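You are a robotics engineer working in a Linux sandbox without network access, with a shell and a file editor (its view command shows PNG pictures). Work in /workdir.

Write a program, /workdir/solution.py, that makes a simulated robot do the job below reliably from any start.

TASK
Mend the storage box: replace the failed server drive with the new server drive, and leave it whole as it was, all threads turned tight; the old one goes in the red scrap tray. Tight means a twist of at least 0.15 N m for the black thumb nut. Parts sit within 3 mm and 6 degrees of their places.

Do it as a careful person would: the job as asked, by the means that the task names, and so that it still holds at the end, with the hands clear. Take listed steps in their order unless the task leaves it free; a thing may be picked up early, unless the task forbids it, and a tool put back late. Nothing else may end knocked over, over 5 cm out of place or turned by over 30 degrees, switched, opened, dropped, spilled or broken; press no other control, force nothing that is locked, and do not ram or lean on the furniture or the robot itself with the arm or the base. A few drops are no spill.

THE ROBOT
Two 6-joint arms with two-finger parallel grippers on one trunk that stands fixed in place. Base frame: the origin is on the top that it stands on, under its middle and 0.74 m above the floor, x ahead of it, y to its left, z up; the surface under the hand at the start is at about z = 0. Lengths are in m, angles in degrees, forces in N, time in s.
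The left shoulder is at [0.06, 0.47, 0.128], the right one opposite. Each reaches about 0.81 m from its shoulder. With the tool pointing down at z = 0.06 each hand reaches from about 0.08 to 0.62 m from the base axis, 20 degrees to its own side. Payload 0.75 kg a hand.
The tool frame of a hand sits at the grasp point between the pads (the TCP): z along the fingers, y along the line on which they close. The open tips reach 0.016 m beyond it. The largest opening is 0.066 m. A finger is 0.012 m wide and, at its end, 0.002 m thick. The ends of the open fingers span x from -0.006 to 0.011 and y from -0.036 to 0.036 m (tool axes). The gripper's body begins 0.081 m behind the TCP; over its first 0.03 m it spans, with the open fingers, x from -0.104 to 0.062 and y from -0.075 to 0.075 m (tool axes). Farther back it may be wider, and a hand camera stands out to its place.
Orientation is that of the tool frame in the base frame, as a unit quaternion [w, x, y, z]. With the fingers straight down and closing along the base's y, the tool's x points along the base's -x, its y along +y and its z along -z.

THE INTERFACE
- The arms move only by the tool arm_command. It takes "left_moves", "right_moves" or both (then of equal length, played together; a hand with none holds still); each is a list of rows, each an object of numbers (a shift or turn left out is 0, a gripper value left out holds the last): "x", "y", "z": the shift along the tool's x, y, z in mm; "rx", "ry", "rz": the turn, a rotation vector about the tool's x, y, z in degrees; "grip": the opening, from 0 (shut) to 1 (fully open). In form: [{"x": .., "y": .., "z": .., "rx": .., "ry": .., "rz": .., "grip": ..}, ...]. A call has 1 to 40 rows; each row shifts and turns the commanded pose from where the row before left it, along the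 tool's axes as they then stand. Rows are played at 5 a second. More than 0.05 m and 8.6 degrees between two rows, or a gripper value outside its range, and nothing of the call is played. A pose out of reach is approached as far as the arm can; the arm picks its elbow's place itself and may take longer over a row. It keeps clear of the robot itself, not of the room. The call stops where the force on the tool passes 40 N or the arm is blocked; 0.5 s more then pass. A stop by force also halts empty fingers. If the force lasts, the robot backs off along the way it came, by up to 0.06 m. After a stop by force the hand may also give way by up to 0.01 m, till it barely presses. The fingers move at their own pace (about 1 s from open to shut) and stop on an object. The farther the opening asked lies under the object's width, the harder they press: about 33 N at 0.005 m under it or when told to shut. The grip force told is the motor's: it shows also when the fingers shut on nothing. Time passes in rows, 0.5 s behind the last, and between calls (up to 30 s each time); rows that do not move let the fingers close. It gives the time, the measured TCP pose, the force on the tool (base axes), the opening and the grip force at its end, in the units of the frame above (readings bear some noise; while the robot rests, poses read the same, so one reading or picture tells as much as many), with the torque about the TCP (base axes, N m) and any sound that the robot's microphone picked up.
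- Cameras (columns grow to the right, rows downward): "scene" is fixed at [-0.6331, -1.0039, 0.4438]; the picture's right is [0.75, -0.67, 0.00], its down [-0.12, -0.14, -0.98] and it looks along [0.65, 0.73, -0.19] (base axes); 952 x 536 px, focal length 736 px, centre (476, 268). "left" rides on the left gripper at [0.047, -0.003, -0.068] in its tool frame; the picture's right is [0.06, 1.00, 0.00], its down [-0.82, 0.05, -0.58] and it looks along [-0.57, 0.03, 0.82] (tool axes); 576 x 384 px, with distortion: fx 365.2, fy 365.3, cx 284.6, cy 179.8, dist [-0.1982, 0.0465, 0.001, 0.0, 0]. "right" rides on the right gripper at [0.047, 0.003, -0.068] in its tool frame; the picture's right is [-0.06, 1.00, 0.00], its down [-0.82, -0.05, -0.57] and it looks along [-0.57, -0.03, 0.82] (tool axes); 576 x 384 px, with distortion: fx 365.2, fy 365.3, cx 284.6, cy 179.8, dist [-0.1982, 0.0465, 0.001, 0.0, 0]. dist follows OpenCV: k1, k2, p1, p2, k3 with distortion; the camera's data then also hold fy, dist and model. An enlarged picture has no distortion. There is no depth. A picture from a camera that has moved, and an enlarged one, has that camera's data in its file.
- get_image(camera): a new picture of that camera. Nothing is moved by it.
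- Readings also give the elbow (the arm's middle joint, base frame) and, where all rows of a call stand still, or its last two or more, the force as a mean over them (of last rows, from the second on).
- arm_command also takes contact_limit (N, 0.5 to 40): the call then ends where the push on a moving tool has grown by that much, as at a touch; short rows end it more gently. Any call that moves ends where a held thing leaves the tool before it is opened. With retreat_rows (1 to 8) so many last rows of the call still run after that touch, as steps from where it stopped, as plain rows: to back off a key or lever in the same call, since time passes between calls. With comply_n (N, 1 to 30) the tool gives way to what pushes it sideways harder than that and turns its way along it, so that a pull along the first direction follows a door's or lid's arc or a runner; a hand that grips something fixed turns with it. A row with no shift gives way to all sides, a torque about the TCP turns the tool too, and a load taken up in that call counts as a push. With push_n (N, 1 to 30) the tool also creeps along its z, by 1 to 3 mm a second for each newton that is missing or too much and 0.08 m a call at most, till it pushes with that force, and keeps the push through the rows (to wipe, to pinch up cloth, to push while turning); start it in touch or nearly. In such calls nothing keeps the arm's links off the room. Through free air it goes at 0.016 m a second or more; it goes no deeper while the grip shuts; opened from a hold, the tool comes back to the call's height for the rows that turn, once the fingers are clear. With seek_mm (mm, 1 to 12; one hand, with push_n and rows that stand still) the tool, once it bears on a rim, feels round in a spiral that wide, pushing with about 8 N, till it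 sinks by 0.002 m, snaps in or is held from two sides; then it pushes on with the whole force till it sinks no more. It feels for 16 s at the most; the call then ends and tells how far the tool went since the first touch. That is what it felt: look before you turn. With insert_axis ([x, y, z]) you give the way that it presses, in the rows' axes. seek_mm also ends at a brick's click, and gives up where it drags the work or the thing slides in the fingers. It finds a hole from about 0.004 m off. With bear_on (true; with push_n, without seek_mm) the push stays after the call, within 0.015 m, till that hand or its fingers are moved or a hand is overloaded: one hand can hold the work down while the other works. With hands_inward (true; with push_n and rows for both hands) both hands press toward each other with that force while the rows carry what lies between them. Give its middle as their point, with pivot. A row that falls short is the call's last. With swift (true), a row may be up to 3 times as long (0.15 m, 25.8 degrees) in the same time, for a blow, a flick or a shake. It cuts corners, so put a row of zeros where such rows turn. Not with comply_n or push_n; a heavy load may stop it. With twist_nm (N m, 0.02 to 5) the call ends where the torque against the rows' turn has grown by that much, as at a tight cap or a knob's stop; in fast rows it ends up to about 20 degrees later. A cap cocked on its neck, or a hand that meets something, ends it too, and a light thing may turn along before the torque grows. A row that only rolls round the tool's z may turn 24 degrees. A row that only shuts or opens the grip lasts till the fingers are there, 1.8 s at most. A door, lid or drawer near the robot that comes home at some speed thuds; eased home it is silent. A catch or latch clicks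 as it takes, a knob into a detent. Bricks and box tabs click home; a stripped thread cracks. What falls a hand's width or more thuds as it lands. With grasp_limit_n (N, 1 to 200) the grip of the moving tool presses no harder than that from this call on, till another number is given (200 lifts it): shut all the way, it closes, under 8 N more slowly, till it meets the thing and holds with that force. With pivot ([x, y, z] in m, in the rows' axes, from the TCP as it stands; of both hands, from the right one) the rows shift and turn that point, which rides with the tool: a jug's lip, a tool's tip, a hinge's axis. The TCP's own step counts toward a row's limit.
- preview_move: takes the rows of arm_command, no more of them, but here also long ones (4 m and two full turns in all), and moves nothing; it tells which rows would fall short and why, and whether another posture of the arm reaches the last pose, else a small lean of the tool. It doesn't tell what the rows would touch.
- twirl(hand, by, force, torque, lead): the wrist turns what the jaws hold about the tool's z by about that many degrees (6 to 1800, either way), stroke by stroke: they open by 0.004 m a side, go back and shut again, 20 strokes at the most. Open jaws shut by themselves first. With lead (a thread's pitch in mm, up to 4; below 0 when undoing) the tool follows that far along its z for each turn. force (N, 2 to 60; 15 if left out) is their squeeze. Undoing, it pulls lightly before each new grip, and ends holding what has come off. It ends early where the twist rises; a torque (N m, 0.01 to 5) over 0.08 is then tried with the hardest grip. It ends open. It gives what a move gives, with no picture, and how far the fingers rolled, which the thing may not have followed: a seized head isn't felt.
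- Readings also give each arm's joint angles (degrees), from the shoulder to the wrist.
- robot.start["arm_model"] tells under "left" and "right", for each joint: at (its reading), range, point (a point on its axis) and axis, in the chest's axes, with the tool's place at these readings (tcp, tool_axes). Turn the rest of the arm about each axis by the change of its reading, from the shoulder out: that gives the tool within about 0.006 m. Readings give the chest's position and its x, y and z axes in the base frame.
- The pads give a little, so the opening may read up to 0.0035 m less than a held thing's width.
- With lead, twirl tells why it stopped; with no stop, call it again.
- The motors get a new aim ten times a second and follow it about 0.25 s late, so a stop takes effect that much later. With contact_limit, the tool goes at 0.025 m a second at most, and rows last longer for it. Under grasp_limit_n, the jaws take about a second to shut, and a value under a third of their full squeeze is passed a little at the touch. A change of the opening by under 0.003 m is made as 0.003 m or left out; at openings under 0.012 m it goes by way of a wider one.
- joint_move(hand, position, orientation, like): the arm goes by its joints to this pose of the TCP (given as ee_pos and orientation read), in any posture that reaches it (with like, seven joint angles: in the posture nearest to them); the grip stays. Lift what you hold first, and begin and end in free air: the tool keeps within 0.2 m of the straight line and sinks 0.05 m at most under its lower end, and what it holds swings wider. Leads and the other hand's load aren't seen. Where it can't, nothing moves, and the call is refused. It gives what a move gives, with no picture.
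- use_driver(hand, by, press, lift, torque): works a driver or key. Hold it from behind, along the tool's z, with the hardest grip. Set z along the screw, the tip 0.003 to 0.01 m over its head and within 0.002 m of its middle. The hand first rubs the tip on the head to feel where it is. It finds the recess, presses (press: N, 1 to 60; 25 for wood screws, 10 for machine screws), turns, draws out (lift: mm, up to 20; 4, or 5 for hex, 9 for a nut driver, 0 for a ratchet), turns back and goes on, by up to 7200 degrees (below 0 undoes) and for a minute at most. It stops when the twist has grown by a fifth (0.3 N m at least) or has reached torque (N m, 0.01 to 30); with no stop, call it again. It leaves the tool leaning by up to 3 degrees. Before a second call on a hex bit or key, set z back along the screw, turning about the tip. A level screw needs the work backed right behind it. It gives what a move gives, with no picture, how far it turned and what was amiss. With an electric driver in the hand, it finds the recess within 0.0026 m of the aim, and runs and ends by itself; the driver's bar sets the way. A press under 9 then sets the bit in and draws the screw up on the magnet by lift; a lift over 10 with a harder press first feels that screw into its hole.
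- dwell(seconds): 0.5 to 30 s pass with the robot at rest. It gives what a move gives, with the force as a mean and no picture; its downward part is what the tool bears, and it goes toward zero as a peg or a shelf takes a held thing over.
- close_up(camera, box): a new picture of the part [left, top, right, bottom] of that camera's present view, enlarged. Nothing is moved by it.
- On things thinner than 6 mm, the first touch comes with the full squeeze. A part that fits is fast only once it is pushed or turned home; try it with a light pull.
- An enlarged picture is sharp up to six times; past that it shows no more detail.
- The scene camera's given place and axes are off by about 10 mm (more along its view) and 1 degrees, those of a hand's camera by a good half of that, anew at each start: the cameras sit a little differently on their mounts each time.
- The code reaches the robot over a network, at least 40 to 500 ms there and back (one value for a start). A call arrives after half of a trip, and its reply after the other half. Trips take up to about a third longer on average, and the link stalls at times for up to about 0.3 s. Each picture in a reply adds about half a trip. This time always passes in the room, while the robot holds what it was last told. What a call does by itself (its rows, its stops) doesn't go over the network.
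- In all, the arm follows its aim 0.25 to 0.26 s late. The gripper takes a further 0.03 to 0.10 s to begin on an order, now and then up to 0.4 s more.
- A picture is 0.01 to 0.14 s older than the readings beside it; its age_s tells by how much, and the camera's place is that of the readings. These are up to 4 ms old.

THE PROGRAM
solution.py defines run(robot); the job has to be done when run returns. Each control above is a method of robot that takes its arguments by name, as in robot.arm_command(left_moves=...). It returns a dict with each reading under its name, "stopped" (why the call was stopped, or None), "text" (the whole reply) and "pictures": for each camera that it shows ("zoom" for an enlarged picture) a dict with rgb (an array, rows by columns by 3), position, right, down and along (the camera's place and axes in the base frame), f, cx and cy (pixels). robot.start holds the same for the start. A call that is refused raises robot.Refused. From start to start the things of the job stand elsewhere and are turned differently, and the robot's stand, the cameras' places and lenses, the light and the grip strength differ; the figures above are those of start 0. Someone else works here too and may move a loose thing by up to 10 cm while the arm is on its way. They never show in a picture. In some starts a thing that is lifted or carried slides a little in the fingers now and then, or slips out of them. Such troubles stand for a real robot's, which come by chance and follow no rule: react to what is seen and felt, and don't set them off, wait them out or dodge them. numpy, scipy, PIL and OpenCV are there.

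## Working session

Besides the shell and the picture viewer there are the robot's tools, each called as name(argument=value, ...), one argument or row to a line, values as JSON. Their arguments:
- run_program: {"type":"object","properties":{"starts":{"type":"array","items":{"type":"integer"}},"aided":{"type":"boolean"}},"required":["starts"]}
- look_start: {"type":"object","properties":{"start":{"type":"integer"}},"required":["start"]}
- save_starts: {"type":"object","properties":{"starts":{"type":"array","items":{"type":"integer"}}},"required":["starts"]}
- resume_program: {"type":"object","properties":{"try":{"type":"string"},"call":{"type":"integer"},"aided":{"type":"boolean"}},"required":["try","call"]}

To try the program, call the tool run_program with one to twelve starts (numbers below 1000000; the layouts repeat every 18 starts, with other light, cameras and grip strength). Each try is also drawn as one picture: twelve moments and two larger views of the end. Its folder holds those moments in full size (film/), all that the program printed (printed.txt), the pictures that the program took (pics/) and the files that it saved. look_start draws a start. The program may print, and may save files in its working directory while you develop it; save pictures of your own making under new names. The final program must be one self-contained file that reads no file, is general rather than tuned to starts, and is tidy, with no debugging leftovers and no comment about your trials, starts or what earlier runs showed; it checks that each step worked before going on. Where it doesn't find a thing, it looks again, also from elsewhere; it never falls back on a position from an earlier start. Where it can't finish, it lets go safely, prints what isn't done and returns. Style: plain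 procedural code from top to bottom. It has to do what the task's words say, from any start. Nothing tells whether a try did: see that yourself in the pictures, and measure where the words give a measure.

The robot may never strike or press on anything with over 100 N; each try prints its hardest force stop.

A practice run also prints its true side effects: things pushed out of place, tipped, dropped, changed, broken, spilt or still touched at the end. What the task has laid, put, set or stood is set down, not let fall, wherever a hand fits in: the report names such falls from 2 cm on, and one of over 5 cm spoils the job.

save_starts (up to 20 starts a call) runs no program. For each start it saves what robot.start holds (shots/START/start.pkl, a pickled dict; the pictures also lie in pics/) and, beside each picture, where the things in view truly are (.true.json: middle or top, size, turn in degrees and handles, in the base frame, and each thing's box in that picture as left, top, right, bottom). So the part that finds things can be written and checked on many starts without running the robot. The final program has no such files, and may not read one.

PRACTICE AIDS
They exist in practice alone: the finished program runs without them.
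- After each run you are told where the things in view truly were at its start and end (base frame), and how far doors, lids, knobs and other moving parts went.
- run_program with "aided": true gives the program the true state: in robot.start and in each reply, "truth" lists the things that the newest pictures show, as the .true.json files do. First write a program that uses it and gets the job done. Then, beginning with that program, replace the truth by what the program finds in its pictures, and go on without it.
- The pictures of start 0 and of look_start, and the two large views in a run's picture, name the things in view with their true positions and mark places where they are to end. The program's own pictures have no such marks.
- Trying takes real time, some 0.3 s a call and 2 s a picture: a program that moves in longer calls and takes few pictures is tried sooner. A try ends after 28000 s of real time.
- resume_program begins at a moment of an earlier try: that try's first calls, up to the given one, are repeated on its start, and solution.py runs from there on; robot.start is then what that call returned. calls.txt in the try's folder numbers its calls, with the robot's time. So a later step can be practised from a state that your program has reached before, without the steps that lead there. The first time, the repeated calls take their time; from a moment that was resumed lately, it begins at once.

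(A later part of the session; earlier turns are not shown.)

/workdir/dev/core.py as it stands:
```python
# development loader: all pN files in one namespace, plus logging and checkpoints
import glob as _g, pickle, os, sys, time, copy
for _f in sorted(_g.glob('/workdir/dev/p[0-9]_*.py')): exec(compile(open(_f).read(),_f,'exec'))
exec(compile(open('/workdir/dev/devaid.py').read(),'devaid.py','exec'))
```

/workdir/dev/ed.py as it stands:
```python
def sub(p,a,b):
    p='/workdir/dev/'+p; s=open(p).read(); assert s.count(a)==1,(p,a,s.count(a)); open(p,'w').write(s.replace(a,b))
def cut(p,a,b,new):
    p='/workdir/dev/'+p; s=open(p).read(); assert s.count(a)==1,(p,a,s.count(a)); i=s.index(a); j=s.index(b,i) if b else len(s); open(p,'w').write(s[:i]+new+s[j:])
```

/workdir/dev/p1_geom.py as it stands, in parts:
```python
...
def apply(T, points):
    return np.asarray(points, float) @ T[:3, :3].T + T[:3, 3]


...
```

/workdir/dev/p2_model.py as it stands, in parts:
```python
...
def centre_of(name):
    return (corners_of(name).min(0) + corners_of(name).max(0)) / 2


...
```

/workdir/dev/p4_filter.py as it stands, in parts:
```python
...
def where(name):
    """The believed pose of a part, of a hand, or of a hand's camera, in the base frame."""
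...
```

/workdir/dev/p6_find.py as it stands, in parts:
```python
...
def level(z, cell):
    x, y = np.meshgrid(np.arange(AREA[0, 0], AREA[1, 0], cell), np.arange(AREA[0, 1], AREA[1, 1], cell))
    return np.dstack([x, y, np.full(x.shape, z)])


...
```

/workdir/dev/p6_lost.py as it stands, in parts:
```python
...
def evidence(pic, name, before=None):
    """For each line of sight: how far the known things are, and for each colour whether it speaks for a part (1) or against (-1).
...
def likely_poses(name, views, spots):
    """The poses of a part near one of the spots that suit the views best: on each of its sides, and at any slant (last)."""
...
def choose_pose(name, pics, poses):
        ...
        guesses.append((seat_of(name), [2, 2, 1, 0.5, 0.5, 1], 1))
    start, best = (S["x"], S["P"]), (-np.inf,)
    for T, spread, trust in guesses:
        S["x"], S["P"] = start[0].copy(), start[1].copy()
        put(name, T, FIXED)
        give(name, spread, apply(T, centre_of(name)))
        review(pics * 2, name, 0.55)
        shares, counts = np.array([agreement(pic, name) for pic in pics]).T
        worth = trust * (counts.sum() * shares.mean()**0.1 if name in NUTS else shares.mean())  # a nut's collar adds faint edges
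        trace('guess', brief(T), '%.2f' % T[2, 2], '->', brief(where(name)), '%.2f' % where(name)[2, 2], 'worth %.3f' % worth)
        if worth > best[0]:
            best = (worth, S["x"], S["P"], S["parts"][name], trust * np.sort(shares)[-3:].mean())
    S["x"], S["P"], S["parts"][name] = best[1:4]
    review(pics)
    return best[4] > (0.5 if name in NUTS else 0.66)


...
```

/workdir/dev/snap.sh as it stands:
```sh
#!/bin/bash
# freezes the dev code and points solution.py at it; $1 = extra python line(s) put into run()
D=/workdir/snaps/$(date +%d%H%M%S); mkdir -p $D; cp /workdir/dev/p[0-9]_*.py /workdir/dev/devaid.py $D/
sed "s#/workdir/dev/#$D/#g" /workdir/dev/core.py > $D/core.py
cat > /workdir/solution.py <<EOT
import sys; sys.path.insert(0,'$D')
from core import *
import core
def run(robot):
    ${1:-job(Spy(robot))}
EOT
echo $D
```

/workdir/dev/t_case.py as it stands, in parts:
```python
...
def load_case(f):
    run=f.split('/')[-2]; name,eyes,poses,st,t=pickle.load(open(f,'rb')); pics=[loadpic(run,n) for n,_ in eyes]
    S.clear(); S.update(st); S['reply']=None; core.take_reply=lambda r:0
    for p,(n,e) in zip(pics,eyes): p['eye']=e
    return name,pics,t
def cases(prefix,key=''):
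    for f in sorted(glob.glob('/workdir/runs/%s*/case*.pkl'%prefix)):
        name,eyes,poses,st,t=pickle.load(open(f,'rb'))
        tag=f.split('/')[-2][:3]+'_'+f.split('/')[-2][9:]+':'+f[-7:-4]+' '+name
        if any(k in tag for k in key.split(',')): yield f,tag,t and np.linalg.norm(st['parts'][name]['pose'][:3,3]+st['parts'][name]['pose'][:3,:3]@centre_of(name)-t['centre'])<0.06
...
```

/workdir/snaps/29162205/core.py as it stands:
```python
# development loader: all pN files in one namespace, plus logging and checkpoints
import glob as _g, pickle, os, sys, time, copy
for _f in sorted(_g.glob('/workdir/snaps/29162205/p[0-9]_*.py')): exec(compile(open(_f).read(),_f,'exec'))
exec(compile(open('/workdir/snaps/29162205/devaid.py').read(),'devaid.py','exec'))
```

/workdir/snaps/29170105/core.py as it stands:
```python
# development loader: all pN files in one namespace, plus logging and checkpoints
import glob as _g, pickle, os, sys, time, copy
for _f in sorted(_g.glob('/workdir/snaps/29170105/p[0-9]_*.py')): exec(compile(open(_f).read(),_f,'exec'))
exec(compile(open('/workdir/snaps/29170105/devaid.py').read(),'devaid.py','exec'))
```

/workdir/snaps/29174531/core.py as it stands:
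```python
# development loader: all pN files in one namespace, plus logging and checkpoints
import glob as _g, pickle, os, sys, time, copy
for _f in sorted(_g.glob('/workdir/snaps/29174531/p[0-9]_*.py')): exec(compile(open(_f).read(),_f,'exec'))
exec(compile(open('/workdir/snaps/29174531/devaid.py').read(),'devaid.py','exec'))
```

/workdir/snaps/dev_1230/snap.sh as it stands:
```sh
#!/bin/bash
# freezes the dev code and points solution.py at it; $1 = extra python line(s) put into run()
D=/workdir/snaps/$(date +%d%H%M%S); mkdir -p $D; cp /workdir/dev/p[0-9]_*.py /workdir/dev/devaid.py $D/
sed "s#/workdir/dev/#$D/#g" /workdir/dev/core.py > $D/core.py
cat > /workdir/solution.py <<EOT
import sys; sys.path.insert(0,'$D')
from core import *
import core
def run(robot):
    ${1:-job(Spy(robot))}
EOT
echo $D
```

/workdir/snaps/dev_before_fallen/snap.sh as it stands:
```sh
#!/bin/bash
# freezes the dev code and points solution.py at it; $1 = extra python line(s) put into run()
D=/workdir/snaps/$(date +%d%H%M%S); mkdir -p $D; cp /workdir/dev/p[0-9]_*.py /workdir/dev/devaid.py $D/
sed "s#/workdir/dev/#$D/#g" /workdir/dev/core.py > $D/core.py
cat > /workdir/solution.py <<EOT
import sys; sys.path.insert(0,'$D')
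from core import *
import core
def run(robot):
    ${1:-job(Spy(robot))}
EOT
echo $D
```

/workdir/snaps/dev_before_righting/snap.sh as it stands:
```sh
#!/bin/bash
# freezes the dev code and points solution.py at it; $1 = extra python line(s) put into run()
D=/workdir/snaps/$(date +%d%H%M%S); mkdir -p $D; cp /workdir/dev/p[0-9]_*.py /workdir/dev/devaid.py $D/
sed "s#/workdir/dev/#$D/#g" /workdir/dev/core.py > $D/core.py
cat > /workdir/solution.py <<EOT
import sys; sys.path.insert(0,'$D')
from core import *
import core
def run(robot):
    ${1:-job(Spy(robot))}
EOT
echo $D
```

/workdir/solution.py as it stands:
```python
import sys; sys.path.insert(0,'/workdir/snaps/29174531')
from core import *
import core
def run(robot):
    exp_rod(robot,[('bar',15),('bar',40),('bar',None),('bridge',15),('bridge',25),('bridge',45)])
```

```bash
cd /workdir/dev; export OMP_NUM_THREADS=1 OPENBLAS_NUM_THREADS=1; cat > t_updown.py <<'E'
import sys
from t_case import *
import re
rec=[]
def tr(*a):
    if a[0]=='guess': rec.append((float(a[5]),float(a[6].split()[1])))
core.trace=tr
for f,tag,there in cases(sys.argv[1],'nut'):
    if not there: continue
    name,pics,t=load_case(f)
    if 30<t['tilt']<150: continue
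    spots=np.vstack([level(z, 0.01).reshape(-1, 3) for z in np.arange(0.008, 0.22, 0.016)])
    near=np.linalg.norm((spots - apply(where(name), centre_of(name)))[:, :2], axis=1) < 0.05
    rec.clear(); ps=likely_poses(name,[evidence(p,name) for p in pics],spots[near]); ok=ps and core._choose_pose(name,pics,ps)
    up=max([w for z,w in rec if z>0.9]+[0]); dn=max([w for z,w in rec if z<-0.9]+[0])
    print(tag,'truth %3.0f'%t['tilt'],'up %.0f dn %.0f  ratio %.3f'%(up,dn,up/max(dn,1)),'z %.0f'%(t['centre'][2]*1000),flush=True)
E
(python3 t_updown.py '05[0-9]' > /tmp/a.txt 2>&1 &) ; python3 t_updown.py '06[0-9]' > /tmp/b.txt 2>&1; sleep 200; cat /tmp/a.txt /tmp/b.txt
```

```text
052_82:086 right nut truth   0 up 337 dn 319  ratio 1.056 z 8
052_82:150 right nut truth   0 up 325 dn 311  ratio 1.043 z 8
052_82:318 right nut truth   0 up 359 dn 324  ratio 1.108 z 8
052_83:123 left nut truth   0 up 325 dn 314  ratio 1.034 z 8
052_85:134 left nut truth   0 up 311 dn 306  ratio 1.016 z 8
054_57:048 left nut truth   0 up 290 dn 276  ratio 1.051 z 12
054_96:102 right nut truth   0 up 342 dn 332  ratio 1.028 z 8
054_96:115 right nut truth   0 up 336 dn 321  ratio 1.046 z 8
056_57:076 left nut truth 180 up 336 dn 356  ratio 0.945 z 8
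056_57:102 left nut truth 174 up 323 dn 355  ratio 0.910 z 9
056_57:116 left nut truth 180 up 304 dn 346  ratio 0.879 z 12
056_57:125 left nut truth 180 up 337 dn 387  ratio 0.869 z 12
056_57:138 left nut truth 180 up 327 dn 366  ratio 0.893 z 8
056_57:151 left nut truth   0 up 186 dn 171  ratio 1.093 z 8
056_57:199 left nut truth   0 up 162 dn 141  ratio 1.147 z 8
056_57:287 left nut truth   0 up 205 dn 162  ratio 1.267 z 8
056_91:063 left nut truth 180 up 321 dn 349  ratio 0.919 z 8
056_91:089 left nut truth 180 up 321 dn 371  ratio 0.865 z 8
056_91:115 left nut truth   0 up 329 dn 316  ratio 1.040 z 8
056_91:129 left nut truth   0 up 280 dn 257  ratio 1.088 z 12
056_91:155 left nut truth   0 up 271 dn 255  ratio 1.064 z 12
056_91:164 left nut truth   0 up 197 dn 182  ratio 1.084 z 12
056_91:181 left nut truth   0 up 275 dn 271  ratio 1.012 z 12
056_91:199 left nut truth   0 up 274 dn 260  ratio 1.056 z 12
056_91:225 left nut truth   0 up 299 dn 290  ratio 1.031 z 12
056_91:234 left nut truth   0 up 289 dn 280  ratio 1.032 z 12
056_91:252 left nut truth   0 up 341 dn 329  ratio 1.036 z 12
056_94:068 left nut truth 180 up 329 dn 371  ratio 0.886 z 8
056_94:094 left nut truth 180 up 296 dn 343  ratio 0.865 z 8
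056_94:117 left nut truth 180 up 295 dn 335  ratio 0.880 z 12
061_124:180 right nut truth   0 up 235 dn 245  ratio 0.960 z 159
061_124:206 right nut truth   0 up 295 dn 299  ratio 0.986 z 8
062_136:120 right nut truth   0 up 0 dn 0  ratio 0.000 z 8
062_136:168 right nut truth   0 up 1 dn 0  ratio 0.512 z 8
062_136:248 right nut truth   0 up 276 dn 278  ratio 0.991 z 8
```

```bash
cd /workdir/dev; cat p1_geom.py p2_model.py
```

```text
"""Replace the failed drive of the storage box and put the box together again.

The hand cameras do all the finding. Every picture is matched against edge models of the parts, and a
Kalman filter keeps both the places of the parts and the errors of the arms' readings up to date.
Lengths are in metres and angles in degrees; small offsets are six numbers in millimetres and degrees.
"""
import itertools

import cv2
import numpy as np
from scipy.spatial.transform import Rotation

SIDE = {"left": 1, "right": -1}
OTHER = {"left": "right", "right": "left"}
UPPER_ARM, FOREARM, HAND, ELBOW_BEND = 0.30594, 0.3, 0.1998, 11.31
JOINT_LOW = np.array([-100, -95, 27, -150, 12, -171])
JOINT_HIGH = np.array([100, 66, 165, 150, 122, 171])
ORIGIN = np.zeros(3)

S = {}  # all that the program knows during a run


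class Trouble(Exception):
    """A step could not be done."""


# ---------------------------------------------------------------- geometry

def rot(vector):
    return cv2.Rodrigues(np.radians(np.asarray(vector, float)))[0]


def rotvec(R):
    return Rotation.from_matrix(R).as_rotvec(degrees=True)


def frame(place=ORIGIN, R=None):
    T = np.eye(4)
    T[:3, 3] = place
    if R is not None:
        T[:3, :3] = R
    return T


def flat(x, y, yaw, z=0.0):
    return frame([x, y, z], rot([0, 0, yaw]))


def inv(T):
    return frame(-T[:3, :3].T @ T[:3, 3], T[:3, :3].T)


def apply(T, points):
    return np.asarray(points, float) @ T[:3, :3].T + T[:3, 3]


def unit(v):
    return v / (np.linalg.norm(v, axis=-1, keepdims=True) + 1e-12)


def heading(T):
    return np.degrees(np.arctan2(T[1, 0], T[0, 0]))


def tipping(v):
    """The shortest turn that makes the direction v point up."""
    return np.degrees(np.arccos(np.clip(v[2], -1, 1))) * unit(np.array([v[1] + 1e-9, -v[0], 0]))


def raised(T, height):
    return frame([0, 0, height]) @ T


def gap(A, B):
    """How far A lies from B, in base axes."""
    return np.r_[(A[:3, 3] - B[:3, 3]) * 1000, rotvec(A[:3, :3] @ B[:3, :3].T)]


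def nudge(x, centre=ORIGIN):
    """The small motion x, turning about centre."""
    R = rot(x[3:])
    return frame(centre - R @ centre + np.asarray(x[:3]) / 1000, R)


def offset(A, B, centre=ORIGIN):
    """The nudge that takes A to B, in A's axes."""
    M = inv(A) @ B
    return np.r_[(apply(M, centre) - centre) * 1000, rotvec(M[:3, :3])]


def between(A, B, share):
    turn = rotvec(A[:3, :3].T @ B[:3, :3])
    return frame(A[:3, 3] + share * (B[:3, 3] - A[:3, 3]), A[:3, :3] @ rot(share * turn))


def downward(place, yaw, lean=0.0):
    """A tool pose with the camera looking toward yaw; lean swings the wrist back to the camera's side."""
    return frame(place, rot([0, 0, yaw]) @ rot([0, -lean, 0]) @ np.diag([-1, 1, -1]))


def shoulder(hand):
    return np.array([0.06, 0.47 * SIDE[hand], 0.128])


def forward(hand, q):
    s = SIDE[hand]
    R = rot([0, 0, -s * q[0]])
    p = shoulder(hand) + R @ rot([0, q[1] + ELBOW_BEND, 0]) @ [0, 0, UPPER_ARM]
    R = R @ rot([0, q[1] + q[2], 0])
    p = p + R @ [0, 0, FOREARM]
    R = R @ rot([0, 0, -s * q[3]]) @ rot([0, q[4], 0]) @ rot([0, 0, -s * q[5]])
    return frame(p + R @ [0, 0, HAND], R)


def inverse(hand, T):
    """Joint angles, elbow up, for a tool pose; the arm is stretched toward a pose that is too far."""
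    s = SIDE[hand]
    w = T[:3, 3] - HAND * T[:3, 2] - shoulder(hand)
    d = np.clip(np.linalg.norm(w), 0.05, UPPER_ARM + FOREARM - 1e-5)
    base = -s * np.degrees(np.arctan2(w[1], w[0]))
    slope = np.degrees(np.arctan2(np.hypot(w[0], w[1]), w[2]))
    upper = slope - np.degrees(np.arccos((UPPER_ARM**2 + d * d - FOREARM**2) / (2 * UPPER_ARM * d)))
    fore = slope + np.degrees(np.arccos((FOREARM**2 + d * d - UPPER_ARM**2) / (2 * FOREARM * d)))
    M = (rot([0, 0, -s * base]) @ rot([0, fore, 0])).T @ T[:3, :3]
    wrist = np.degrees([-s * np.arctan2(M[1, 2], M[0, 2]), np.arccos(np.clip(M[2, 2], -1, 1)),
                        -s * np.arctan2(M[2, 1], -M[2, 0])])
    return np.r_[base, upper - ELBOW_BEND, fore - upper + ELBOW_BEND, wrist]


def joint_jacobian(hand, q):
    T = forward(hand, q)
    return np.array([gap(forward(hand, q + e), T) * 100 for e in np.eye(6) * 0.01]).T


# ---------------------------------------------------------------- models of the parts, in millimetres
# The box's frame: x along it, to the right for one who faces its front; y to its back; z up from the table.

TONE = {"dark": 0.1, "blue": 0.4, "red": 0.4, "orange": 0.45, "grey": 0.5, "table": 0.6, "light": 0.9, "hole": 0.0}
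FINGER = np.array([[15.1, 26.3, -28], [8.6, -0.23, 15], [-2.7, 0.33, 16.4], [-16.7, 3.43, -33]]) / 1000
KNUCKLE = np.array([[-24, 5, -58], [-10, 60, -60], [22, 60, -50], [22, 45, -28]]) / 1000
FIT_FLOOR = np.array([0.15, 0.15, 0.15, 0.08, 0.08, 0.08])  # no match is trusted further than this
DEPTH_FLOOR = 0.005  # nor, along the line of sight, further than this share of the distance
ROD, ROD_TIP = 0.09, 0.155  # how far the rods stand from the middle, and the height at which a hole takes them


def box(x0, x1, y0, y1, z0, z1, colour):
    return "box", np.array([min(x0, x1), min(y0, y1), z0, max(x0, x1), max(y0, y1), z1]) / 1000, colour


def lump(*sizes):
    """A box with rounded edges: it hides things, but its outline is too vague to measure by."""
    return ("lump",) + box(*sizes)[1:]


def cylinder(x, y, radius, z0, z1, colour):
    return "cylinder", np.array([x, y, radius, z0, z1]) / 1000, colour


def disc(x, y, radius, z, colour):
    return "disc", np.array([x, y, radius, z - 0.02, z + 0.02]) / 1000, colour


def shell(x, y, wall, height, floor, colour):
    return ([box(-x, x, (y - wall) * s, y * s, 0, height, colour) for s in BOTH]
            + [box((x - wall) * s, x * s, -y, y, 0, height, colour) for s in BOTH]
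            + [box(1 - x, x - 1, 1 - y, y - 1, *floor, colour)])


def drive(stripe):
    return [box(-7.5, 7.5, -35, 35, 0, 100, "dark"), box(7.4, 7.55, -35, 35, 0, 99.9, "grey"),
            box(-6.1, 6.1, -31, 31, 99.9, 100.05, stripe)]


def gripper(opening):
    y, pieces = 500 * opening, ((-24, 24, 33, -81, -20), (-14, 14, 21, -20, 0), (-7, 11, 9, 0, 10), (-4, 9, 4, 10, 16))
    fingers = [box(x0, x1, s * y, s * (y + thick), z0, z1, "dark") for x0, x1, thick, z0, z1 in pieces for s in BOTH]
    rail, wrist = box(-42, 42, -75, 75, -115, -78, "dark"), box(-45, 45, -45, 45, -230, -115, "dark")
    return fingers + [rail, wrist, box(-108, -30, -30, 30, -165, -90, "dark"), box(25, 66, -22, 22, -100, -60, "dark")]


def shifted(solids, T):
    """The solids of a part that sits squarely at T."""
    moved = []
    for kind, g, colour in solids:
        if len(g) == 6:
            corners = apply(frame(T[:3, 3], np.round(T[:3, :3])), g.reshape(2, 3))
            moved.append((kind, np.r_[corners.min(0), corners.max(0)], colour))
        else:
            moved.append((kind, np.r_[apply(T, [g[0], g[1], 0])[:2], g[2], g[3:] + T[2, 3]], colour))
    return moved


def bounds(solid):
    g = solid[1]
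    return g.reshape(2, 3) if len(g) == 6 else np.array([np.r_[g[:2] - g[2], g[3]], np.r_[g[:2] + g[2], g[4]]])


def lattice(solids, step):
    """Points that fill the solids, about a step apart."""
    return np.vstack([list(itertools.product(*[np.linspace(a, b, int((b - a) / step) + 2) for a, b in bounds(solid).T]))
                      for solid in solids])


def corners_of(name):
    """The corners of a part's boxes, and points round the rims of its cylinders."""
    ring = np.array([rot([0, 0, turn])[:2, 0] for turn in range(0, 360, 15)])
    return np.vstack([lattice([(kind, g)], 1) if len(g) == 6 else [np.r_[p, z] for p in g[:2] + g[2] * ring for z in g[3:]]
                      for kind, g, _ in MODEL[name]])


def centre_of(name):
    return (corners_of(name).min(0) + corners_of(name).max(0)) / 2


def resting(name, R):
    """The pose in which a part, turned by R, touches the table with its centre over the origin."""
    return frame(-np.r_[(R @ centre_of(name))[:2], (corners_of(name) @ R[2]).min()], R)


BOTH = (1, -1)
NUTS, BAYS = ("left nut", "right nut"), ("drive 1", "drive 2", "drive 3", "drive 4")
MODEL = {
    "chassis": [box(-109.8, 109.8, -51.7, 51.7, 0, 67.5, "dark")] + [cylinder(90 * s, 0, 2.5, 67.5, 156.5, "grey") for s in BOTH],
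    "hood": shell(110, 52, 3, 83, (80, 83), "light") + [lump(-36, 36, -8, 8, 101, 112, "dark")]
            + [lump(24 * s, 36 * s, -7.5, 7.5, 83, 101, "dark") for s in BOTH],
    "bridge": [box(50.6 * s, 100 * s, -26, 26, 0, 3, "light") for s in BOTH] + [box(-50.6, 50.6, -24.8, 24.8, 3, 17.5, "dark")]
              + [lump(-50.6, 50.6, -26, 26, 0, 0.5, "light"), lump(-50.6, 50.6, -26, 26, 0.5, 3, "dark")]
              + [disc(26 * s, 0, 5.3, 17.6, "light") for s in BOTH] + [cylinder(90 * s, 0, 7.9, 3, 18, "light") for s in BOTH],
    "bar": [box(-100, 100, -12, 12, 2, 14, "orange"), lump(-78, 78, -12, 12, 0, 2, "dark")],
    "tray": shell(70, 85, 5, 35, (0, 4), "red"),
    "holder": [box(-22, 22, -50, 50, 0, 4, "dark"), box(-12, 12, -40, 40, 4, 30, "dark")],
    "old drive": drive("red"),
    **{name: drive("blue") for name in BAYS + ("new drive",)},
    **{name: [cylinder(0, 0, 11.9, 3, 15, "dark"), cylinder(0, 0, 7.5, 0, 3, "dark")] for name in NUTS},
}
NUT_HOLES = [disc(0, 0, 2.5, z, "hole") for z in (0, 15)]
SEAT = {"hood": frame([0, 0, 0.068]), "bridge": frame([0, 0, 0.130]), "bar": frame([0, 0, 0.116]),
        "left nut": frame([-ROD, 0, 0.151]), "right nut": frame([ROD, 0, 0.151]),
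        **{name: frame([0.036 * k - 0.054, 0, 0.016]) for k, name in enumerate(BAYS)}}

FULL_OPENING = 0.066
GRIPPER, FOREARM_SHAPE = gripper(FULL_OPENING), [box(-35, 35, -35, 35, -300, 30, "dark")]
GRIPPER_POINTS, FOREARM_POINTS = lattice(GRIPPER, 0.03), lattice(FOREARM_SHAPE, 0.04)

# How each part is taken: the grasp point's height over its foot, the tool's turns and leans, how far aside of the middle
# it may be held at need, the opening before the grip, the width in it, and the lift that frees the part from the box.
GRIP = {
    "hood": dict(height=0.103, turns=(0, 180), leans=(0, 10, 20, 30, -10), aside=0, opening=0.045, width=0.0147, lift=0.10),
    "bridge": dict(height=0.0195, turns=(0, 180), leans=(0, 10, -10), aside=0.026, opening=0.066, width=0.05, lift=0.04),
    "bar": dict(height=0.0185, turns=(0, 180), leans=(0, 10, -10), aside=0.06, opening=0.04, width=0.023, lift=0.055),
    **{name: dict(height=0.096, turns=(90, -90), leans=(0, 10, 20, 30, -10), aside=0, opening=0.024, width=0.0145, lift=0.11)
       for name in ("old drive", "new drive")},
    **{name: dict(height=0.0195, turns=range(0, 360, 30), leans=(0,), aside=0, opening=0.04, width=0.022, lift=0.02)
       for name in NUTS},
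}
# For a fallen part: where it may be pinched (a point, the turn from its y to the line between the pads, the width there),
# the sides that it can stand on (as turns about its z), and how far it may lean when it is set on its foot.
ACROSS, THROUGH = ORIGIN, np.array([90, 0, 0])
PINCHES = {
    "hood": [([0, 0, 106.5], [turn, 0, 0], 14) for turn in (0, 25, -25, 60, -60)] + [([0, 50.5 * s, 14], ACROSS, 2) for s in BOTH],
    "bridge": [([x, 0, 9.5], ACROSS, 50) for x in (0, 35, -35)] + [([26 * s, 16 * t, 9], THROUGH, 17) for s in BOTH for t in BOTH],
    "bar": [([x, 0, z], ACROSS, 23) for x in (0, 45, -45) for z in (8.5, 6)]
           + [([x, y, 7], THROUGH, 13) for x in (0, 45, -45) for y in (0, 7, -7)],
    **{name: [([0, y, z], [0, 0, 90], 14.5) for y in (0, 21, -21) for z in (14, 50, 86)] for name in ("old drive", "new drive")},
    **{name: [([0, 0, z], [0, 0, turn], 22) for z in (6.5, 9) for turn in range(0, 180, 30)] + [([0, 0, 7.5], THROUGH, 14)]
       for name in NUTS},
}
SIDES = {"hood": (0, 90, 180, 270), "bridge": (), **{name: (90, 270) for name in ("bar", "old drive", "new drive")},
         **{name: range(0, 360, 30) for name in NUTS}}
TOPPLE = {"hood": 10, "bridge": 60, "bar": 60, "old drive": 0, "new drive": 0, **{name: 35 for name in NUTS}}
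MARGINS = ((0.05, 10), (0.035, 6), (0.02, 2))  # the bare rim and the ease asked of a spot on the table, from ample to scant
PAD = 0.01  # how far beyond the TCP the pads bear on a part
FULL_TRAY = [box(-45, 45, -70, 70, 0, 105, "red")]  # the room that the old drive may take up in the tray
OPEN_POINTS = {name: lattice(gripper(grip["opening"]), 0.025) for name, grip in GRIP.items()}
ON_RODS = {"bar": 0.039, "bridge": 0.027, "hood": 0.008}  # how far over its seat each would lie on the rods' tips
STROKE, PITCH, TIGHT = 300, 0.0008, 0.235  # the twist aimed at has a margin over the 0.15 N m asked for

SLACK = np.array([0.04, 0.03, 0.04, 0.1, 0.07, 0.1])
STIFFNESS = np.array([0.75, 4.4, 3.6, 0.9, 1.9, 0.31])
FIXED, SEATED = np.zeros(6), np.array([0.4, 0.4, 0.2, 0.1, 0.1, 0.2])
AREA, CELL, HIGHEST = np.array([[-0.15, -1.0], [0.75, 1.0]]), 0.005, 0.28
```

```bash
cd /workdir/dev; python3 - <<'E'
from ed import sub
sub('p6_lost.py','''        worth = trust * (counts.sum() * shares.mean()**0.1 if name in NUTS else shares.mean())  # a nut's collar adds faint edges
''','''        worth = trust * shares.mean()
        if name in NUTS:  # its collar adds faint edges, and a few more when it is uppermost
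            worth = trust * counts.sum() * shares.mean()**0.1 * (0.955 if where(name)[2, 2] < -0.9 else 1)
''')
E
sed -n 1,200p devaid.py | grep -n "def exp_rod" ; sed -n '/def exp_rod/,/^def [a-z]/p' devaid.py; cat p9_job.py
```

```text
def exp_rod(robot,cases):
    begin(Spy(robot)); run_steps(0,8); rng=np.random.default_rng(int(1e4*abs(robot.start['left_ee_pos'][0])))
    for name,yaw in cases:
        if yaw is None: attempt(put_on,name); continue
        print(name,yaw,end=': '); trace('==== TOSS',name,yaw)
        try: on_one_rod(name,yaw*rng.choice(BOTH),rng.choice(BOTH)) if yaw else toss(name,rng,(72,88),0)
        except (Trouble,robot.Refused) as e: print('toss failed',e); attempt(free_hands); continue
        for k in range(2):
            try: free_hands(); name in S['fallen'] and (recover(name),S['fallen'].pop(name)); t=true_of(name); print('done',t and (t['tilt'],t['centre'][2])); break
            except (Trouble,robot.Refused) as e: print('TROUBLE #%d p%d'%(DEV['calls'],DEV['n']),e,end='; '); trace('TROUBLE',e); compare('trouble'); save_ck()
        else: return print()


def get_ready():
    """Raise the hands, and learn how each camera sees its own fingers."""
    for hand in SIDE:
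        line(hand, raised(where(hand), max(0.32 - where(hand)[2, 3], 0.005)))
        swing(hand, [rest_pose(hand)])
    for hand in SIDE:
        for opening in (0.03, FULL_OPENING):
            set_grip(hand, opening)
            pic = picture(hand)
            see_fingers(pic)
        if pic["rgb"].std() < 5:
            raise Trouble("the %s camera shows nothing" % hand)
        S[hand]["lens"] = dict(pic, hidden=finger_mask(pic, pic["eye"] @ where(hand), FULL_OPENING))
        S[hand]["black"] = np.median(pic["rgb"][S[hand]["lens"]["hidden"] > 0], 0).astype(np.float32)


def find_things():
    """Find the box, the tray and the new drive, and map what else stands on the table."""
    put("chassis", flat(9, 9, -90), FIXED)
    for name in ("hood",) + NUTS:
        put(name, SEAT[name], SEATED, "chassis")
    pics, missing = [], {"chassis": 0, "tray": 0, "new drive": 0.004}
    for shift in (0, 0.04, -0.04):
        pics += survey(shift)
        missing = {name: foot for name, foot in missing.items() if not identify(name, pics, (foot,))}
        if not missing:
            break
    else:
        raise Trouble("can't find: " + ", ".join(missing))
    S["survey"] = pics[:]
    put("holder", raised(where("new drive"), -0.004), FIXED)
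    S["heights"] = survey_heights(pics, {"chassis": 0.04, "tray": 0.02, "holder": 0.03})
    find_label(pics)
    close = []
    for hand in ["left"] * 3 + ["right"] * 3:
        for pic in look_at(hand, "chassis", close):
            see(pic, "chassis", 0.7)
            close.append(pic)


def uncover(*names):
    for name in names:
        put(name, SEAT[name], SEATED, "chassis")


def free_hands():
    """Set down whatever a hand still holds, and draw both hands back."""
    for hand in sorted(SIDE, key=lambda hand: len(riders(hand))):
        for name in riders(hand):
            lay_aside(hand, name)
        if S[hand]["width"] < 0.06:
            set_grip(hand, S[hand]["width"] + 0.008)
        park(hand)


def let_down():
    """As a last resort, lower what a hand holds till it rests on something, and let go there."""
    for hand in SIDE:
        for name in riders(hand):
            height = apply(where(name), corners_of(name))[:, 2].min()
            line(hand, raised(where(hand), -height), 5, free=False, contact_limit=12)
            let_go(hand, name)


STEPS = [("getting ready", get_ready), ("finding the things", find_things),
         ("undoing the left nut", unscrew, "left nut"), ("undoing the right nut", unscrew, "right nut"),
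         ("taking off the hood", take_off, "hood"), ("", uncover, "bridge", "bar", *BAYS),
         ("taking off the fan bridge", take_off, "bridge"), ("taking off the clamp bar", take_off, "bar"),
         ("finding the failed drive", find_failed_drive), ("scrapping the failed drive", scrap_old_drive),
         ("fitting the new drive", fit_new_drive), ("putting on the clamp bar", put_on, "bar"),
         ("putting on the fan bridge", put_on, "bridge"), ("putting on the hood", put_on, "hood"),
         ("tightening the left nut", screw_on, "left nut"), ("tightening the right nut", screw_on, "right nut"),
         ("drawing back the hands", free_hands)]


def attempt(step, *args):
    """Do a step, starting it over with free hands after a trouble; tells whether it got done."""
    for again in range(6):
        try:
            if again:
                free_hands()
                for name in list(S["fallen"]):
                    recover(name)
                    del S["fallen"][name]
                    if name == "new drive" and not S["parts"][name]["owner"]:
                        find_label([])
            step(*args)
            return True
        except Exception as trouble:  # a refused call, or a picture that makes no sense, is met in the same way
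            print("Trouble:", trouble)
    return False


def give_up(steps):
    """Leave things safe, and tell what isn't done."""
    for way_out in (free_hands, let_down, free_hands):
        try:
            way_out()
        except Exception as trouble:
            print("Trouble:", trouble)
    print("Not done:", ", ".join(title for title, *_ in steps if title))


def run(robot):
    begin(robot)
    for k, (title, step, *args) in enumerate(STEPS):
        if not attempt(step, *args):
            return give_up(STEPS[k:])
    print("The box is mended.")
```

```bash
cd /workdir/dev; sed -n '/^def set_down/,/^def lay_aside/p' p8_skills.py; cat p7_plan.py
```

```text
def set_down(hand, name, pose):
    travel(hand, carrying(name, raised(pose, 0.04)))
    check_hold(name, [hand])
    line(hand, carrying(name, raised(pose, 0.008)), 8)
    settle(hand, lambda: carrying(name, raised(pose, 0.008)), [3, 3, 1.5, 0.8, 0.8, 3], tries=4)
    line(hand, carrying(name, raised(pose, -0.0015)), 3, free=False, contact_limit=12)
    if pose[2, 2] > 0 and abs(pose[2, 0]) > 0.2 and name in ON_RODS and side_by_side(where(hand)):
        tip_down(hand, name)
    let_go(hand, name)
    if name not in S["fallen"]:
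        put(name, flat(*where(name)[:2, 3], heading(where(name)), pose[2, 3]), [1.5, 1.5, 0.5, 0.2, 0.2, 1])
        if not see(picture(hand), name, 0.6):
            locate(name, hand)


def lay_aside(hand, name, goals=()):


# ---------------------------------------------------------------- planning ways, views, grasps and free spots

def arm_frames(hand, q):
    """The poses of the tool and of the forearm's end."""
    T = forward(hand, q)
    return T, frame(T[:3, 3] - HAND * T[:3, 2], rot([0, 0, -SIDE[hand] * q[0]]) @ rot([0, q[1] + q[2], 0]))


def terrain(rim, without=(), arm=None):
    """The heights of all that stands on the table, and of an arm that is in the way, widened by a rim."""
    heights = S["heights"]
    for name in S["parts"]:
        if name not in without:
            heights = stamp(heights, MODEL[name], where(name))
    if arm:
        for solids, T in zip((GRIPPER, FOREARM_SHAPE), arm_frames(arm, inverse(arm, where(arm)))):
            heights = stamp(heights, solids, T)
    return widened(heights, rim)


def under(heights, points):
    cells = np.clip(np.round((points[:, :2] - AREA[0]) / CELL).astype(int), 0, np.array(heights.shape[::-1]) - 1)
    return heights[cells[:, 1], cells[:, 0]]


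def room(hand, q, heights, load=GRIPPER_POINTS):
    """By how much each point of the forearm, and each given point of the tool, clears the heights."""
    tool, forearm = arm_frames(hand, q)
    points = np.vstack([apply(tool, load), apply(forearm, FOREARM_POINTS)])
    return points[:, 2] - under(heights, points)


def lifted(hand, T, height):
    """The pose raised toward a height, as far as the arm reaches."""
    rises = np.arange(height - T[2, 3], 0, -0.005)
    return next((raised(T, rise) for rise in rises if margin(hand, raised(T, rise)) > 0), T)


def load_of(hand):
    """Points that fill a gripper and what it holds, in the tool's axes."""
    return np.vstack([GRIPPER_POINTS] + [apply(inv(where(hand)) @ where(n), lattice(MODEL[n], 0.025)) for n in riders(hand)])


def low_route(hand, goal):
    """Poses, from over the start to over the goal, that carry a part as low as the things under it allow; or None."""
    heights, load = terrain(0.025, riders(hand), OTHER[hand]), load_of(hand)
    direct = [forward(hand, q) for q in np.linspace(inverse(hand, where(hand)), inverse(hand, goal), 40)]
    bulges, best = np.minimum(1, 1.5 * np.sin(np.linspace(0, np.pi, 40))), (np.inf, None)
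    for inward, turn in itertools.product((0, 0.05, 0.1, 0.2, -0.05), (0, 40, -40)):
        poses = []
        for T, bulge in zip(direct, bulges):
            out = (T[:3, 3] - shoulder(hand)) * [1, 1, 0]
            T = frame(-unit(out) * bulge * min(inward, np.linalg.norm(out) - 0.28)) @ T @ flat(0, 0, turn * bulge)
            poses.append(raised(T, 0.03 + (under(heights, apply(T, load)) - apply(T, load)[:, 2]).max()))
        needed = np.array([T[2, 3] for T in poses])
        needed[[0, -1]] = np.maximum(needed[[0, -1]], [where(hand)[2, 3], goal[2, 3]])
        steps = [0] + [np.linalg.norm(gap(A, B) * [1, 1, 0, 2, 2, 2]) / 1000 for A, B in zip(poses, poses[1:])]
        along = np.cumsum(steps)
        z = (needed - 1.3 * np.maximum(np.abs(along - along[:, None]) - max(steps), 0)).max(1)
        poses = [raised(T, height - T[2, 3]) for T, height in zip(poses, z)]
        cost = z**2 @ steps
        if cost < best[0] and all(margin(hand, T) > 1 and room(hand, inverse(hand, T), heights, load).min() > 0.02 for T in poses):
            best = (cost, poses)
    return best[1]


def route(hand, goal, rim=0.02):
    """Poses, from over the start to over the goal, through which the arm can swing freely; None if there are none."""
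    low = riders(hand) and low_route(hand, goal)
    if low:
        return low
    heights, load = terrain(rim, riders(hand), OTHER[hand]), load_of(hand)
    levels = np.arange(0.13 + load[:, 2].max(), 0.42, 0.02)
    ends = [[inverse(hand, lifted(hand, T, height)) for T in (where(hand), goal)] for height in levels]
    rng, best = np.random.default_rng(0), (np.inf, 0, np.zeros((2, 3)), [], 0.0)
    for attempt in range(250):
        k, detours = attempt, best[2]
        if attempt >= len(levels):
            k = np.clip(best[1] + rng.integers(-1, 2), 0, len(levels) - 1)
            detours = detours + rng.normal(size=(2, 3)) * [0.03, 0.03, 20] * rng.random() * 2
        way = list(np.linspace(*ends[k], 4))
        for i, (x, y, turn) in enumerate(detours, 1):
            T = forward(hand, way[i])
            T = frame([x, y, max(levels[k] - T[2, 3], 0)]) @ T @ flat(0, 0, turn)
            way[i] = np.clip(inverse(hand, T), JOINT_LOW + 6, JOINT_HIGH - 6)
        free = np.array([room(hand, q, heights, load) for a, b in zip(way, way[1:]) for q in np.linspace(a, b, 10)])
        lack = np.maximum(0.02 - free, 0).sum()
        if lack < best[0]:
            best = (lack, k, detours, way, free.min())
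        if lack == 0 or attempt > 40 and best[4] > 0:
            return [forward(hand, q) for q in best[3]]
    return route(hand, goal, 0.005) if rim > 0.005 else None


def travel(hand, goal, opening=None):
    """Go up, over all that is in the way, and down to a pose in free air."""
    step = gap(goal, where(hand))
    if np.linalg.norm(step[:2]) < 15 and np.linalg.norm(step[3:]) < 10:
        return line(hand, goal, opening=opening)
    poses = route(hand, goal)
    if not poses:
        raise Trouble("the %s arm has no free way" % hand)
    if poses[0][2, 3] - where(hand)[2, 3] > 0.003:
        line(hand, poses[0])
    swing(hand, poses[1:], opening)
    if np.linalg.norm(gap(where(hand), goal)[:3]) > 10:
        line(hand, goal)
    if np.linalg.norm(gap(where(hand), goal)[:3]) > 25:
        raise Trouble("the %s arm falls short" % hand)


def upright(hand, place, turn):
    """The tool straight down at a place, with the wrist turned so far from its middle."""
    out = np.asarray(place) - shoulder(hand)
    return downward(place, np.degrees(np.arctan2(out[1], out[0])) + turn)


def rest_pose(hand):
    return upright(hand, [0.26, 0.46 * SIDE[hand], 0.32], 0)


def park(hand):
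    """Draw a hand back; if the other arm bars its way, that goes first."""
    if np.linalg.norm(gap(where(hand), rest_pose(hand))[:3]) > 30:
        if not riders(OTHER[hand]) and not route(hand, rest_pose(hand)):
            travel(OTHER[hand], rest_pose(OTHER[hand]), FULL_OPENING)
        travel(hand, rest_pose(hand), FULL_OPENING)


def viewpoints(hand, target, distance, leans):
    """The poses in free air from which a hand's camera looks at a point."""
    heights, poses = terrain(0.04, arm=OTHER[hand]), []
    for yaw, lean, farther in itertools.product(range(0, 360, 20), leans, (0, 0.07)):
        T = downward(ORIGIN, yaw, lean)
        T[:3, 3] = target - apply(T @ S[hand]["mount"], np.array([0, -0.17, 1]) * (distance + farther))
        if margin(hand, T) > 3 and room(hand, inverse(hand, T), heights).min() > 0.03 and T[2, 3] > 0.15:
            poses.append(T)
    return poses


def edges_from(hand, T, name):
    """How many edge points of a part the hand's camera would show from a tool pose."""
    eye = inv(T @ S[hand]["mount"])
    return visible_edges(S[hand]["lens"], assembly(name), eye @ where(name), surroundings(hand, eye, name))[3].sum()


def holds(name, spare=False):
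    """The ways to hold a part, as tool poses in its frame, each with its drawback; spare ones are for tight corners."""
    grip = GRIP[name]
    leans, shifts = ((0, 15, -15, 30, -30), (0, grip["aside"], -grip["aside"])) if spare else (grip["leans"], (0,))
    return [(downward([shift, 0, grip["height"] - PAD], turn, lean) @ frame([0, 0, -PAD]), abs(lean) / 4 + 100 * abs(shift))
            for shift in set(shifts) for lean in leans for turn in grip["turns"]]


def obstacles(name, rim, extra=()):
    """What the gripper has to clear at a part: where that stands on the table, and where it sits in the box."""
    maps = [terrain(0, without) for without in ([name], [name, "chassis"] + riders("chassis"))]
    maps = [widened(stamp(heights, extra, where("tray")), rim) for heights in maps]
    return [np.where(heights > 0.002, heights, -1) for heights in maps]


def pinches(name):
    """The ways to pinch a fallen part: tool poses in its frame, each with the part's width there and the open gripper's points."""
    found = []
    for point, turn, width in PINCHES[name]:
        points = lattice(gripper(min(width + 18, 66) / 1000), 0.01)
        for lean, back in itertools.product(range(0, 360, 9), (0, 180)):
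            hold = frame(np.array(point) / 1000, rot(turn) @ rot([0, lean, 0])) @ flat(0, 0, back, -PAD) @ frame([-0.002, 0, 0])
            if apart(apply(hold, points), MODEL[name], np.eye(4)) > 0.001:
                found.append((hold, width / 1000, points))
    return found


def headroom(T, heights=None, points=GRIPPER_POINTS):
    """By how much a gripper at T clears the heights, or the bare table; its far parts are given more room."""
    placed = apply(T, points)
    return (placed[:, 2] + 0.05 * (points[:, 2] - 0.016) - (0 if heights is None else under(heights, placed))).min()


def side_by_side(T):
    """Whether the pads are level with each other, so that a part can tip between them."""
    return abs(T[2, 1]) < 0.2


def stance(name, hold, points):
    """How a part in this hold is best let go on the table, and its worth: most if it gets upright, else less the lower its top.

    Where the gripper would meet the table, the part is let go leaning by as much as it rights itself.
    """
    if name not in S["fallen"]:
        return 1, np.eye(4)
    best = (-2, resting(name, rot(tipping(-hold[:3, 2]))))
    for up in [np.array([0, 0, 1.0]), np.array([0, 0, -1.0])] + [rot([0, 0, turn])[0] for turn in SIDES[name]]:
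        R = rot(tipping(up))
        ease_off = unit(tipping(-(R @ hold[:3, :3])[:, 2]))
        for lean in range(0, 1 + (TOPPLE[name] if up[2] > 0 else 15 * (name in NUTS)), 5):
            pose = resting(name, rot(lean * ease_off) @ R)
            T = pose @ hold
            if headroom(T, None, points) > -0.001 and T[2, 2] < -0.05:
                fall = 0 if up[2] <= 0 or side_by_side(T) else apply(pose, centre_of(name))[2] - centre_of(name)[2]
                best = max(best, (up[2] - lean / 200 - T[2, 2] / 5 - 3 * fall, pose), key=lambda found: found[0])
                break
    return best


def ease(hand, name, pose, hold, maps, lift=0.05):
    """How easily a hand holds a part at a pose and lifts it from there, up to 15; at 0 it only just can."""
    T, in_box = pose @ hold, pose[2, 3] > 0.012 and name not in S["fallen"]
    reach = min(margin(hand, T), margin(hand, raised(T, GRIP[name]["lift"] if in_box else lift)), margin(hand, backed(name, T, 0.04)), 15)
    return reach if reach < 0 else min(reach, 1000 * room(hand, inverse(hand, T), maps[int(in_box)], OPEN_POINTS[name]).min())


def backed(name, T, distance):
    """The tool pose from which the hand comes in to a part: straight above, or along the fingers to a fallen one."""
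    return T @ frame([0, 0, -distance]) if name in S["fallen"] else raised(T, distance)


def reaching(name, poses, points):
    """The hands that reach these tool poses at a fallen part, each with how easily, up to 15; none if the points don't fit."""
    placed, others = np.vstack([apply(T, points) for T in poses]), [n for n in S["parts"] if n != name]
    if headroom(poses[0], S["heights"], points) < -0.001 or any(apart(placed, MODEL[n], where(n)) < 0.002 for n in others):
        return []
    heights = terrain(0.01, [name])
    eases = [min(min(margin(hand, T), 1000 * room(hand, inverse(hand, T), heights, points[:0]).min(), 15) for T in poses)
             for hand in SIDE]
    return [(hand, reach) for hand, reach in zip(SIDE, eases) if reach > 1]


def choose_pinch(name):
    """The hand, hold and width with which a fallen part is taken best, so as to set it down nearer to upright; or None."""
    best, bonus = (-np.inf, None), {hand: min(elbow_room(hand, name), 0) / 10 for hand in SIDE}
    for hold, width, points in pinches(name):
        T, off_centre = where(name) @ hold, np.linalg.norm(apply(hold, [0, 0, PAD]) - centre_of(name))
        for hand, reach in reaching(name, (T, backed(name, T, 0.04), raised(T, 0.04)), points) if headroom(T) > -0.01 else ():
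            worth = stance(name, hold, points)[0] - T[2, 2] / 10 - 3 * off_centre + reach / 100 + bonus[hand]
            best = max(best, (worth, (hand, hold, width)), key=lambda found: found[0])
    return best[1]


def choose_drag(name):
    """The hand, the pose of its shut fingertips on a part that lies tight, and the way along which to draw it out; or None."""
    corners = apply(where(name), corners_of(name))
    top, space = np.r_[corners.mean(0)[:2], corners[:, 2].max()], distances(terrain(0, [name]) > corners[:, 2].min() + 0.004)
    ways = [length * rot([0, 0, turn])[0] for length in (0.03, 0.06) for turn in range(0, 360, 15)]
    way = max(ways, key=lambda way: under(space, top + np.outer(np.linspace(0.1, 1, 10), way)).sum())
    shut, best = lattice(gripper(0), 0.01), (1, None)
    for behind, lean, yaw, turn in itertools.product((0, 0.004, 0.007), (0, 15, 30, 45), range(0, 360, 30), (0, 90, 180)):
        T = downward(top - behind * unit(way), yaw, lean) @ flat(0, 0, turn) @ frame([-0.003, 0, -0.016])
        for hand, reach in reaching(name, (T, frame(way) @ T, backed(name, T, 0.04)), shut):
            worth = reach - lean / 5 + 1500 * behind * (reach > 3)  # pressed behind its middle, the part doesn't tip
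            best = max(best, (worth, (hand, T, way)), key=lambda found: found[0])
    return best[1]


def distances(taken):
    return cv2.distanceTransform((~taken).astype(np.uint8), cv2.DIST_L2, 5) * CELL


def bare_places(hand, name):
    """The places on the table that a hand reaches, the roomiest first, and a map of how much bare table is round each."""
    heights, places = terrain(0, [name]), level(0, 0.02).reshape(-1, 3)
    space, clear = distances(heights > 0), distances(heights > 0.06)
    reach = np.linalg.norm(places[:, :2] - shoulder(hand)[:2], axis=1)
    worth = np.minimum(under(clear, places), 0.2) + np.minimum(under(space, places), 0.14) / 2
    worth -= np.linalg.norm(places - where("chassis")[:3, 3], axis=1) / 20 + np.maximum(np.abs(reach - 0.39) - 0.08, 0)
    good = (reach > 0.26) & (reach < 0.56) & (places[:, 0] > 0.05) & (under(space, places) > 0.025)
    return places[good][np.argsort(-worth[good])], space


def spots_for(hand, name, hold, goals, rim, least):
    """Poses with a rim of bare table round them, the roomiest first, at which a hand can set down a part in this hold.

    With goals, only those from which a hand can take the part on to one of them.
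    """
    (places, space), corners = bare_places(hand, name), lattice(MODEL[name], 0.02)
    lie = stance(name, hold, lattice(gripper(opening_for(name)), 0.01))[1]
    maps, near = obstacles(name, 0.01 + rim / 2, FULL_TRAY), obstacles(name, 0.01)
    onward = [(taker, way) for taker in SIDE for way, _ in holds(name)
              if any(ease(taker, name, goal, way, near) > least for goal in goals)]
    for place, yaw in itertools.product(places[under(space, places) > rim], range(0, 360, 30)):
        pose = flat(*place[:2], yaw) @ lie
        if (under(space, apply(pose, corners)).min() > rim and ease(hand, name, pose, hold, maps, 0.12) > least
                and (not goals or any(ease(taker, name, pose, way, maps, 0.12) > least for taker, way in onward))):
            yield pose


def free_spot(hand, name, goals=()):
    """A pose on the bare table to which a hand can carry the part that it holds."""
    hold, barred = inv(where(name)) @ where(hand), []
    for rim, least in MARGINS:
        for pose in spots_for(hand, name, hold, goals, rim, least):
            if all(np.linalg.norm(gap(pose, tried) / [80, 80, 80, 45, 45, 45]) > 1 for tried in barred):
                if route(hand, raised(pose, 0.04) @ hold):
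                    return pose
                barred.append(pose)
                if len(barred) % 5 == 0:
                    break
    raise Trouble("there is no free spot for the " + name)


def elbow_room(hand, name):
    """A measure of the room that a hand has for laying a part down; below 0 there is little or none."""
    counts = [len(list(itertools.islice(spots_for(hand, name, holds(name)[0][0], (), *margins), 50))) for margins in MARGINS]
    return 2 * np.log(np.array(counts) + 0.1).sum()


def choose_grasp(name, pose, goals=()):
    """The best hand and hold for taking a part from a pose to one of the goals, with that goal; None if there is none.

    Without goals, a hand is the better the more room it has for laying the part down.
    """
    bonus = {hand: 0 if goals else elbow_room(hand, name) for hand in SIDE}
    for rim, spare in ((0.015, False), (0.01, False), (0.01, True), (0.005, False), (0.005, True)):
        maps, best = obstacles(name, rim), (-np.inf, None)
        for hand, (hold, drawback) in itertools.product(SIDE, holds(name, spare and not goals and pose[2, 3] < 0.012)):
            start = ease(hand, name, pose, hold, maps)
            for goal in (goals or [pose]) if start > 1 and (hand, name, S["parts"][name]["owner"]) not in S["barred"] else ():
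                least = min(start, ease(hand, name, goal, hold, maps))
                worth = least - drawback - np.linalg.norm(pose[:3, 3] - shoulder(hand)) + bonus[hand]
                if least > 1 and worth > best[0]:
                    best = (worth, (hand, hold, goal))
        if best[1]:
            return best[1]
    return None


def apart(points, solids, T):
    """The least distance between points and the solids at T."""
    local = apply(inv(T), points)
    return min(np.linalg.norm(local - np.clip(local, *bounds(solid)), axis=1).min() for solid in solids)


def run_up(T):
    """The poses through which a leaning tool comes in over the pose T."""
    return [raised(T, 0.015) @ frame([0, 0, -back]) for back in (0.12, 0.06, 0)]


def pressing_pose(hand):
    """Where a hand's shut fingertips best hold the box down, on a sound drive or an end wall, while the other hand pulls."""
    shut, pulled = lattice(gripper(0), 0.015), S["seat"]["old drive"][0, 3]
    maps = [terrain(0.01, arm=OTHER[hand])] + [terrain(0.005)] * 2
    tool, forearm = arm_frames(OTHER[hand], inverse(OTHER[hand], where(OTHER[hand])))
    busy = [(gripper(0.015), tool), (gripper(0.015), raised(tool, 0.035)), (FOREARM_SHAPE, forearm)]
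    ledges = [(SEAT[bay][0, 3], 0.116, 0.016, (45, 60), range(0, 360, 15)) for bay in BAYS if bay in S["parts"]]
    ledges += [(0.108 * s, 0.0705, 0.006, (60, 70), range(90 * s + 30, 90 * s + 151, 15)) for s in BOTH]
    best = (0, None)
    for (x, z, tip, leans, yaws), y in itertools.product(ledges, (-0.024, 0, 0.024)):
        leverage = min(min((0.18 + s * x) / (0.11 + s * pulled) for s in BOTH), (0.085 - abs(y)) / 0.052, 1.25)
        for yaw, lean, turn in itertools.product(yaws, leans, range(0, 360, 90)):
            T = where("chassis") @ downward([x, y, z], yaw, lean) @ flat(0, 0, turn) @ frame([-0.003, 0, -tip])
            way = run_up(T)
            reach = margin(hand, T) > 2 and min(margin(hand, pose) for pose in way)
            if reach > 2 and all(room(hand, inverse(hand, pose), heights, shut).min() > 0 for pose, heights in zip(way, maps)):
                own = [apply(pose, shut) for pose in way] + [apply(arm_frames(hand, inverse(hand, T))[1], FOREARM_POINTS)]
                free = min(apart(np.vstack(own), solids, pose) for solids, pose in busy)
                worth = 40 * leverage + 500 * min(free, 0.03) + min(reach, 12) / 2
                if free > 0.006 and worth > best[0]:
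                    best = (worth, T)
                    trace('press', 'lev %.2f free %.3f reach %.0f yaw %d lean %d turn %d x %d y %d' % (leverage, free, reach, yaw, lean, turn, x * 1000, y * 1000))
    return best[1]
```

```bash
cd /workdir; dev/snap.sh "exp_rod(robot,[('bar',0),('bar',0),('bar',15),('bar',None),('bridge',15),('bridge',25)])"; cat solution.py
```

```text
/workdir/snaps/29184036
import sys; sys.path.insert(0,'/workdir/snaps/29184036')
from core import *
import core
def run(robot):
    exp_rod(robot,[('bar',0),('bar',0),('bar',15),('bar',None),('bridge',15),('bridge',25)])
```

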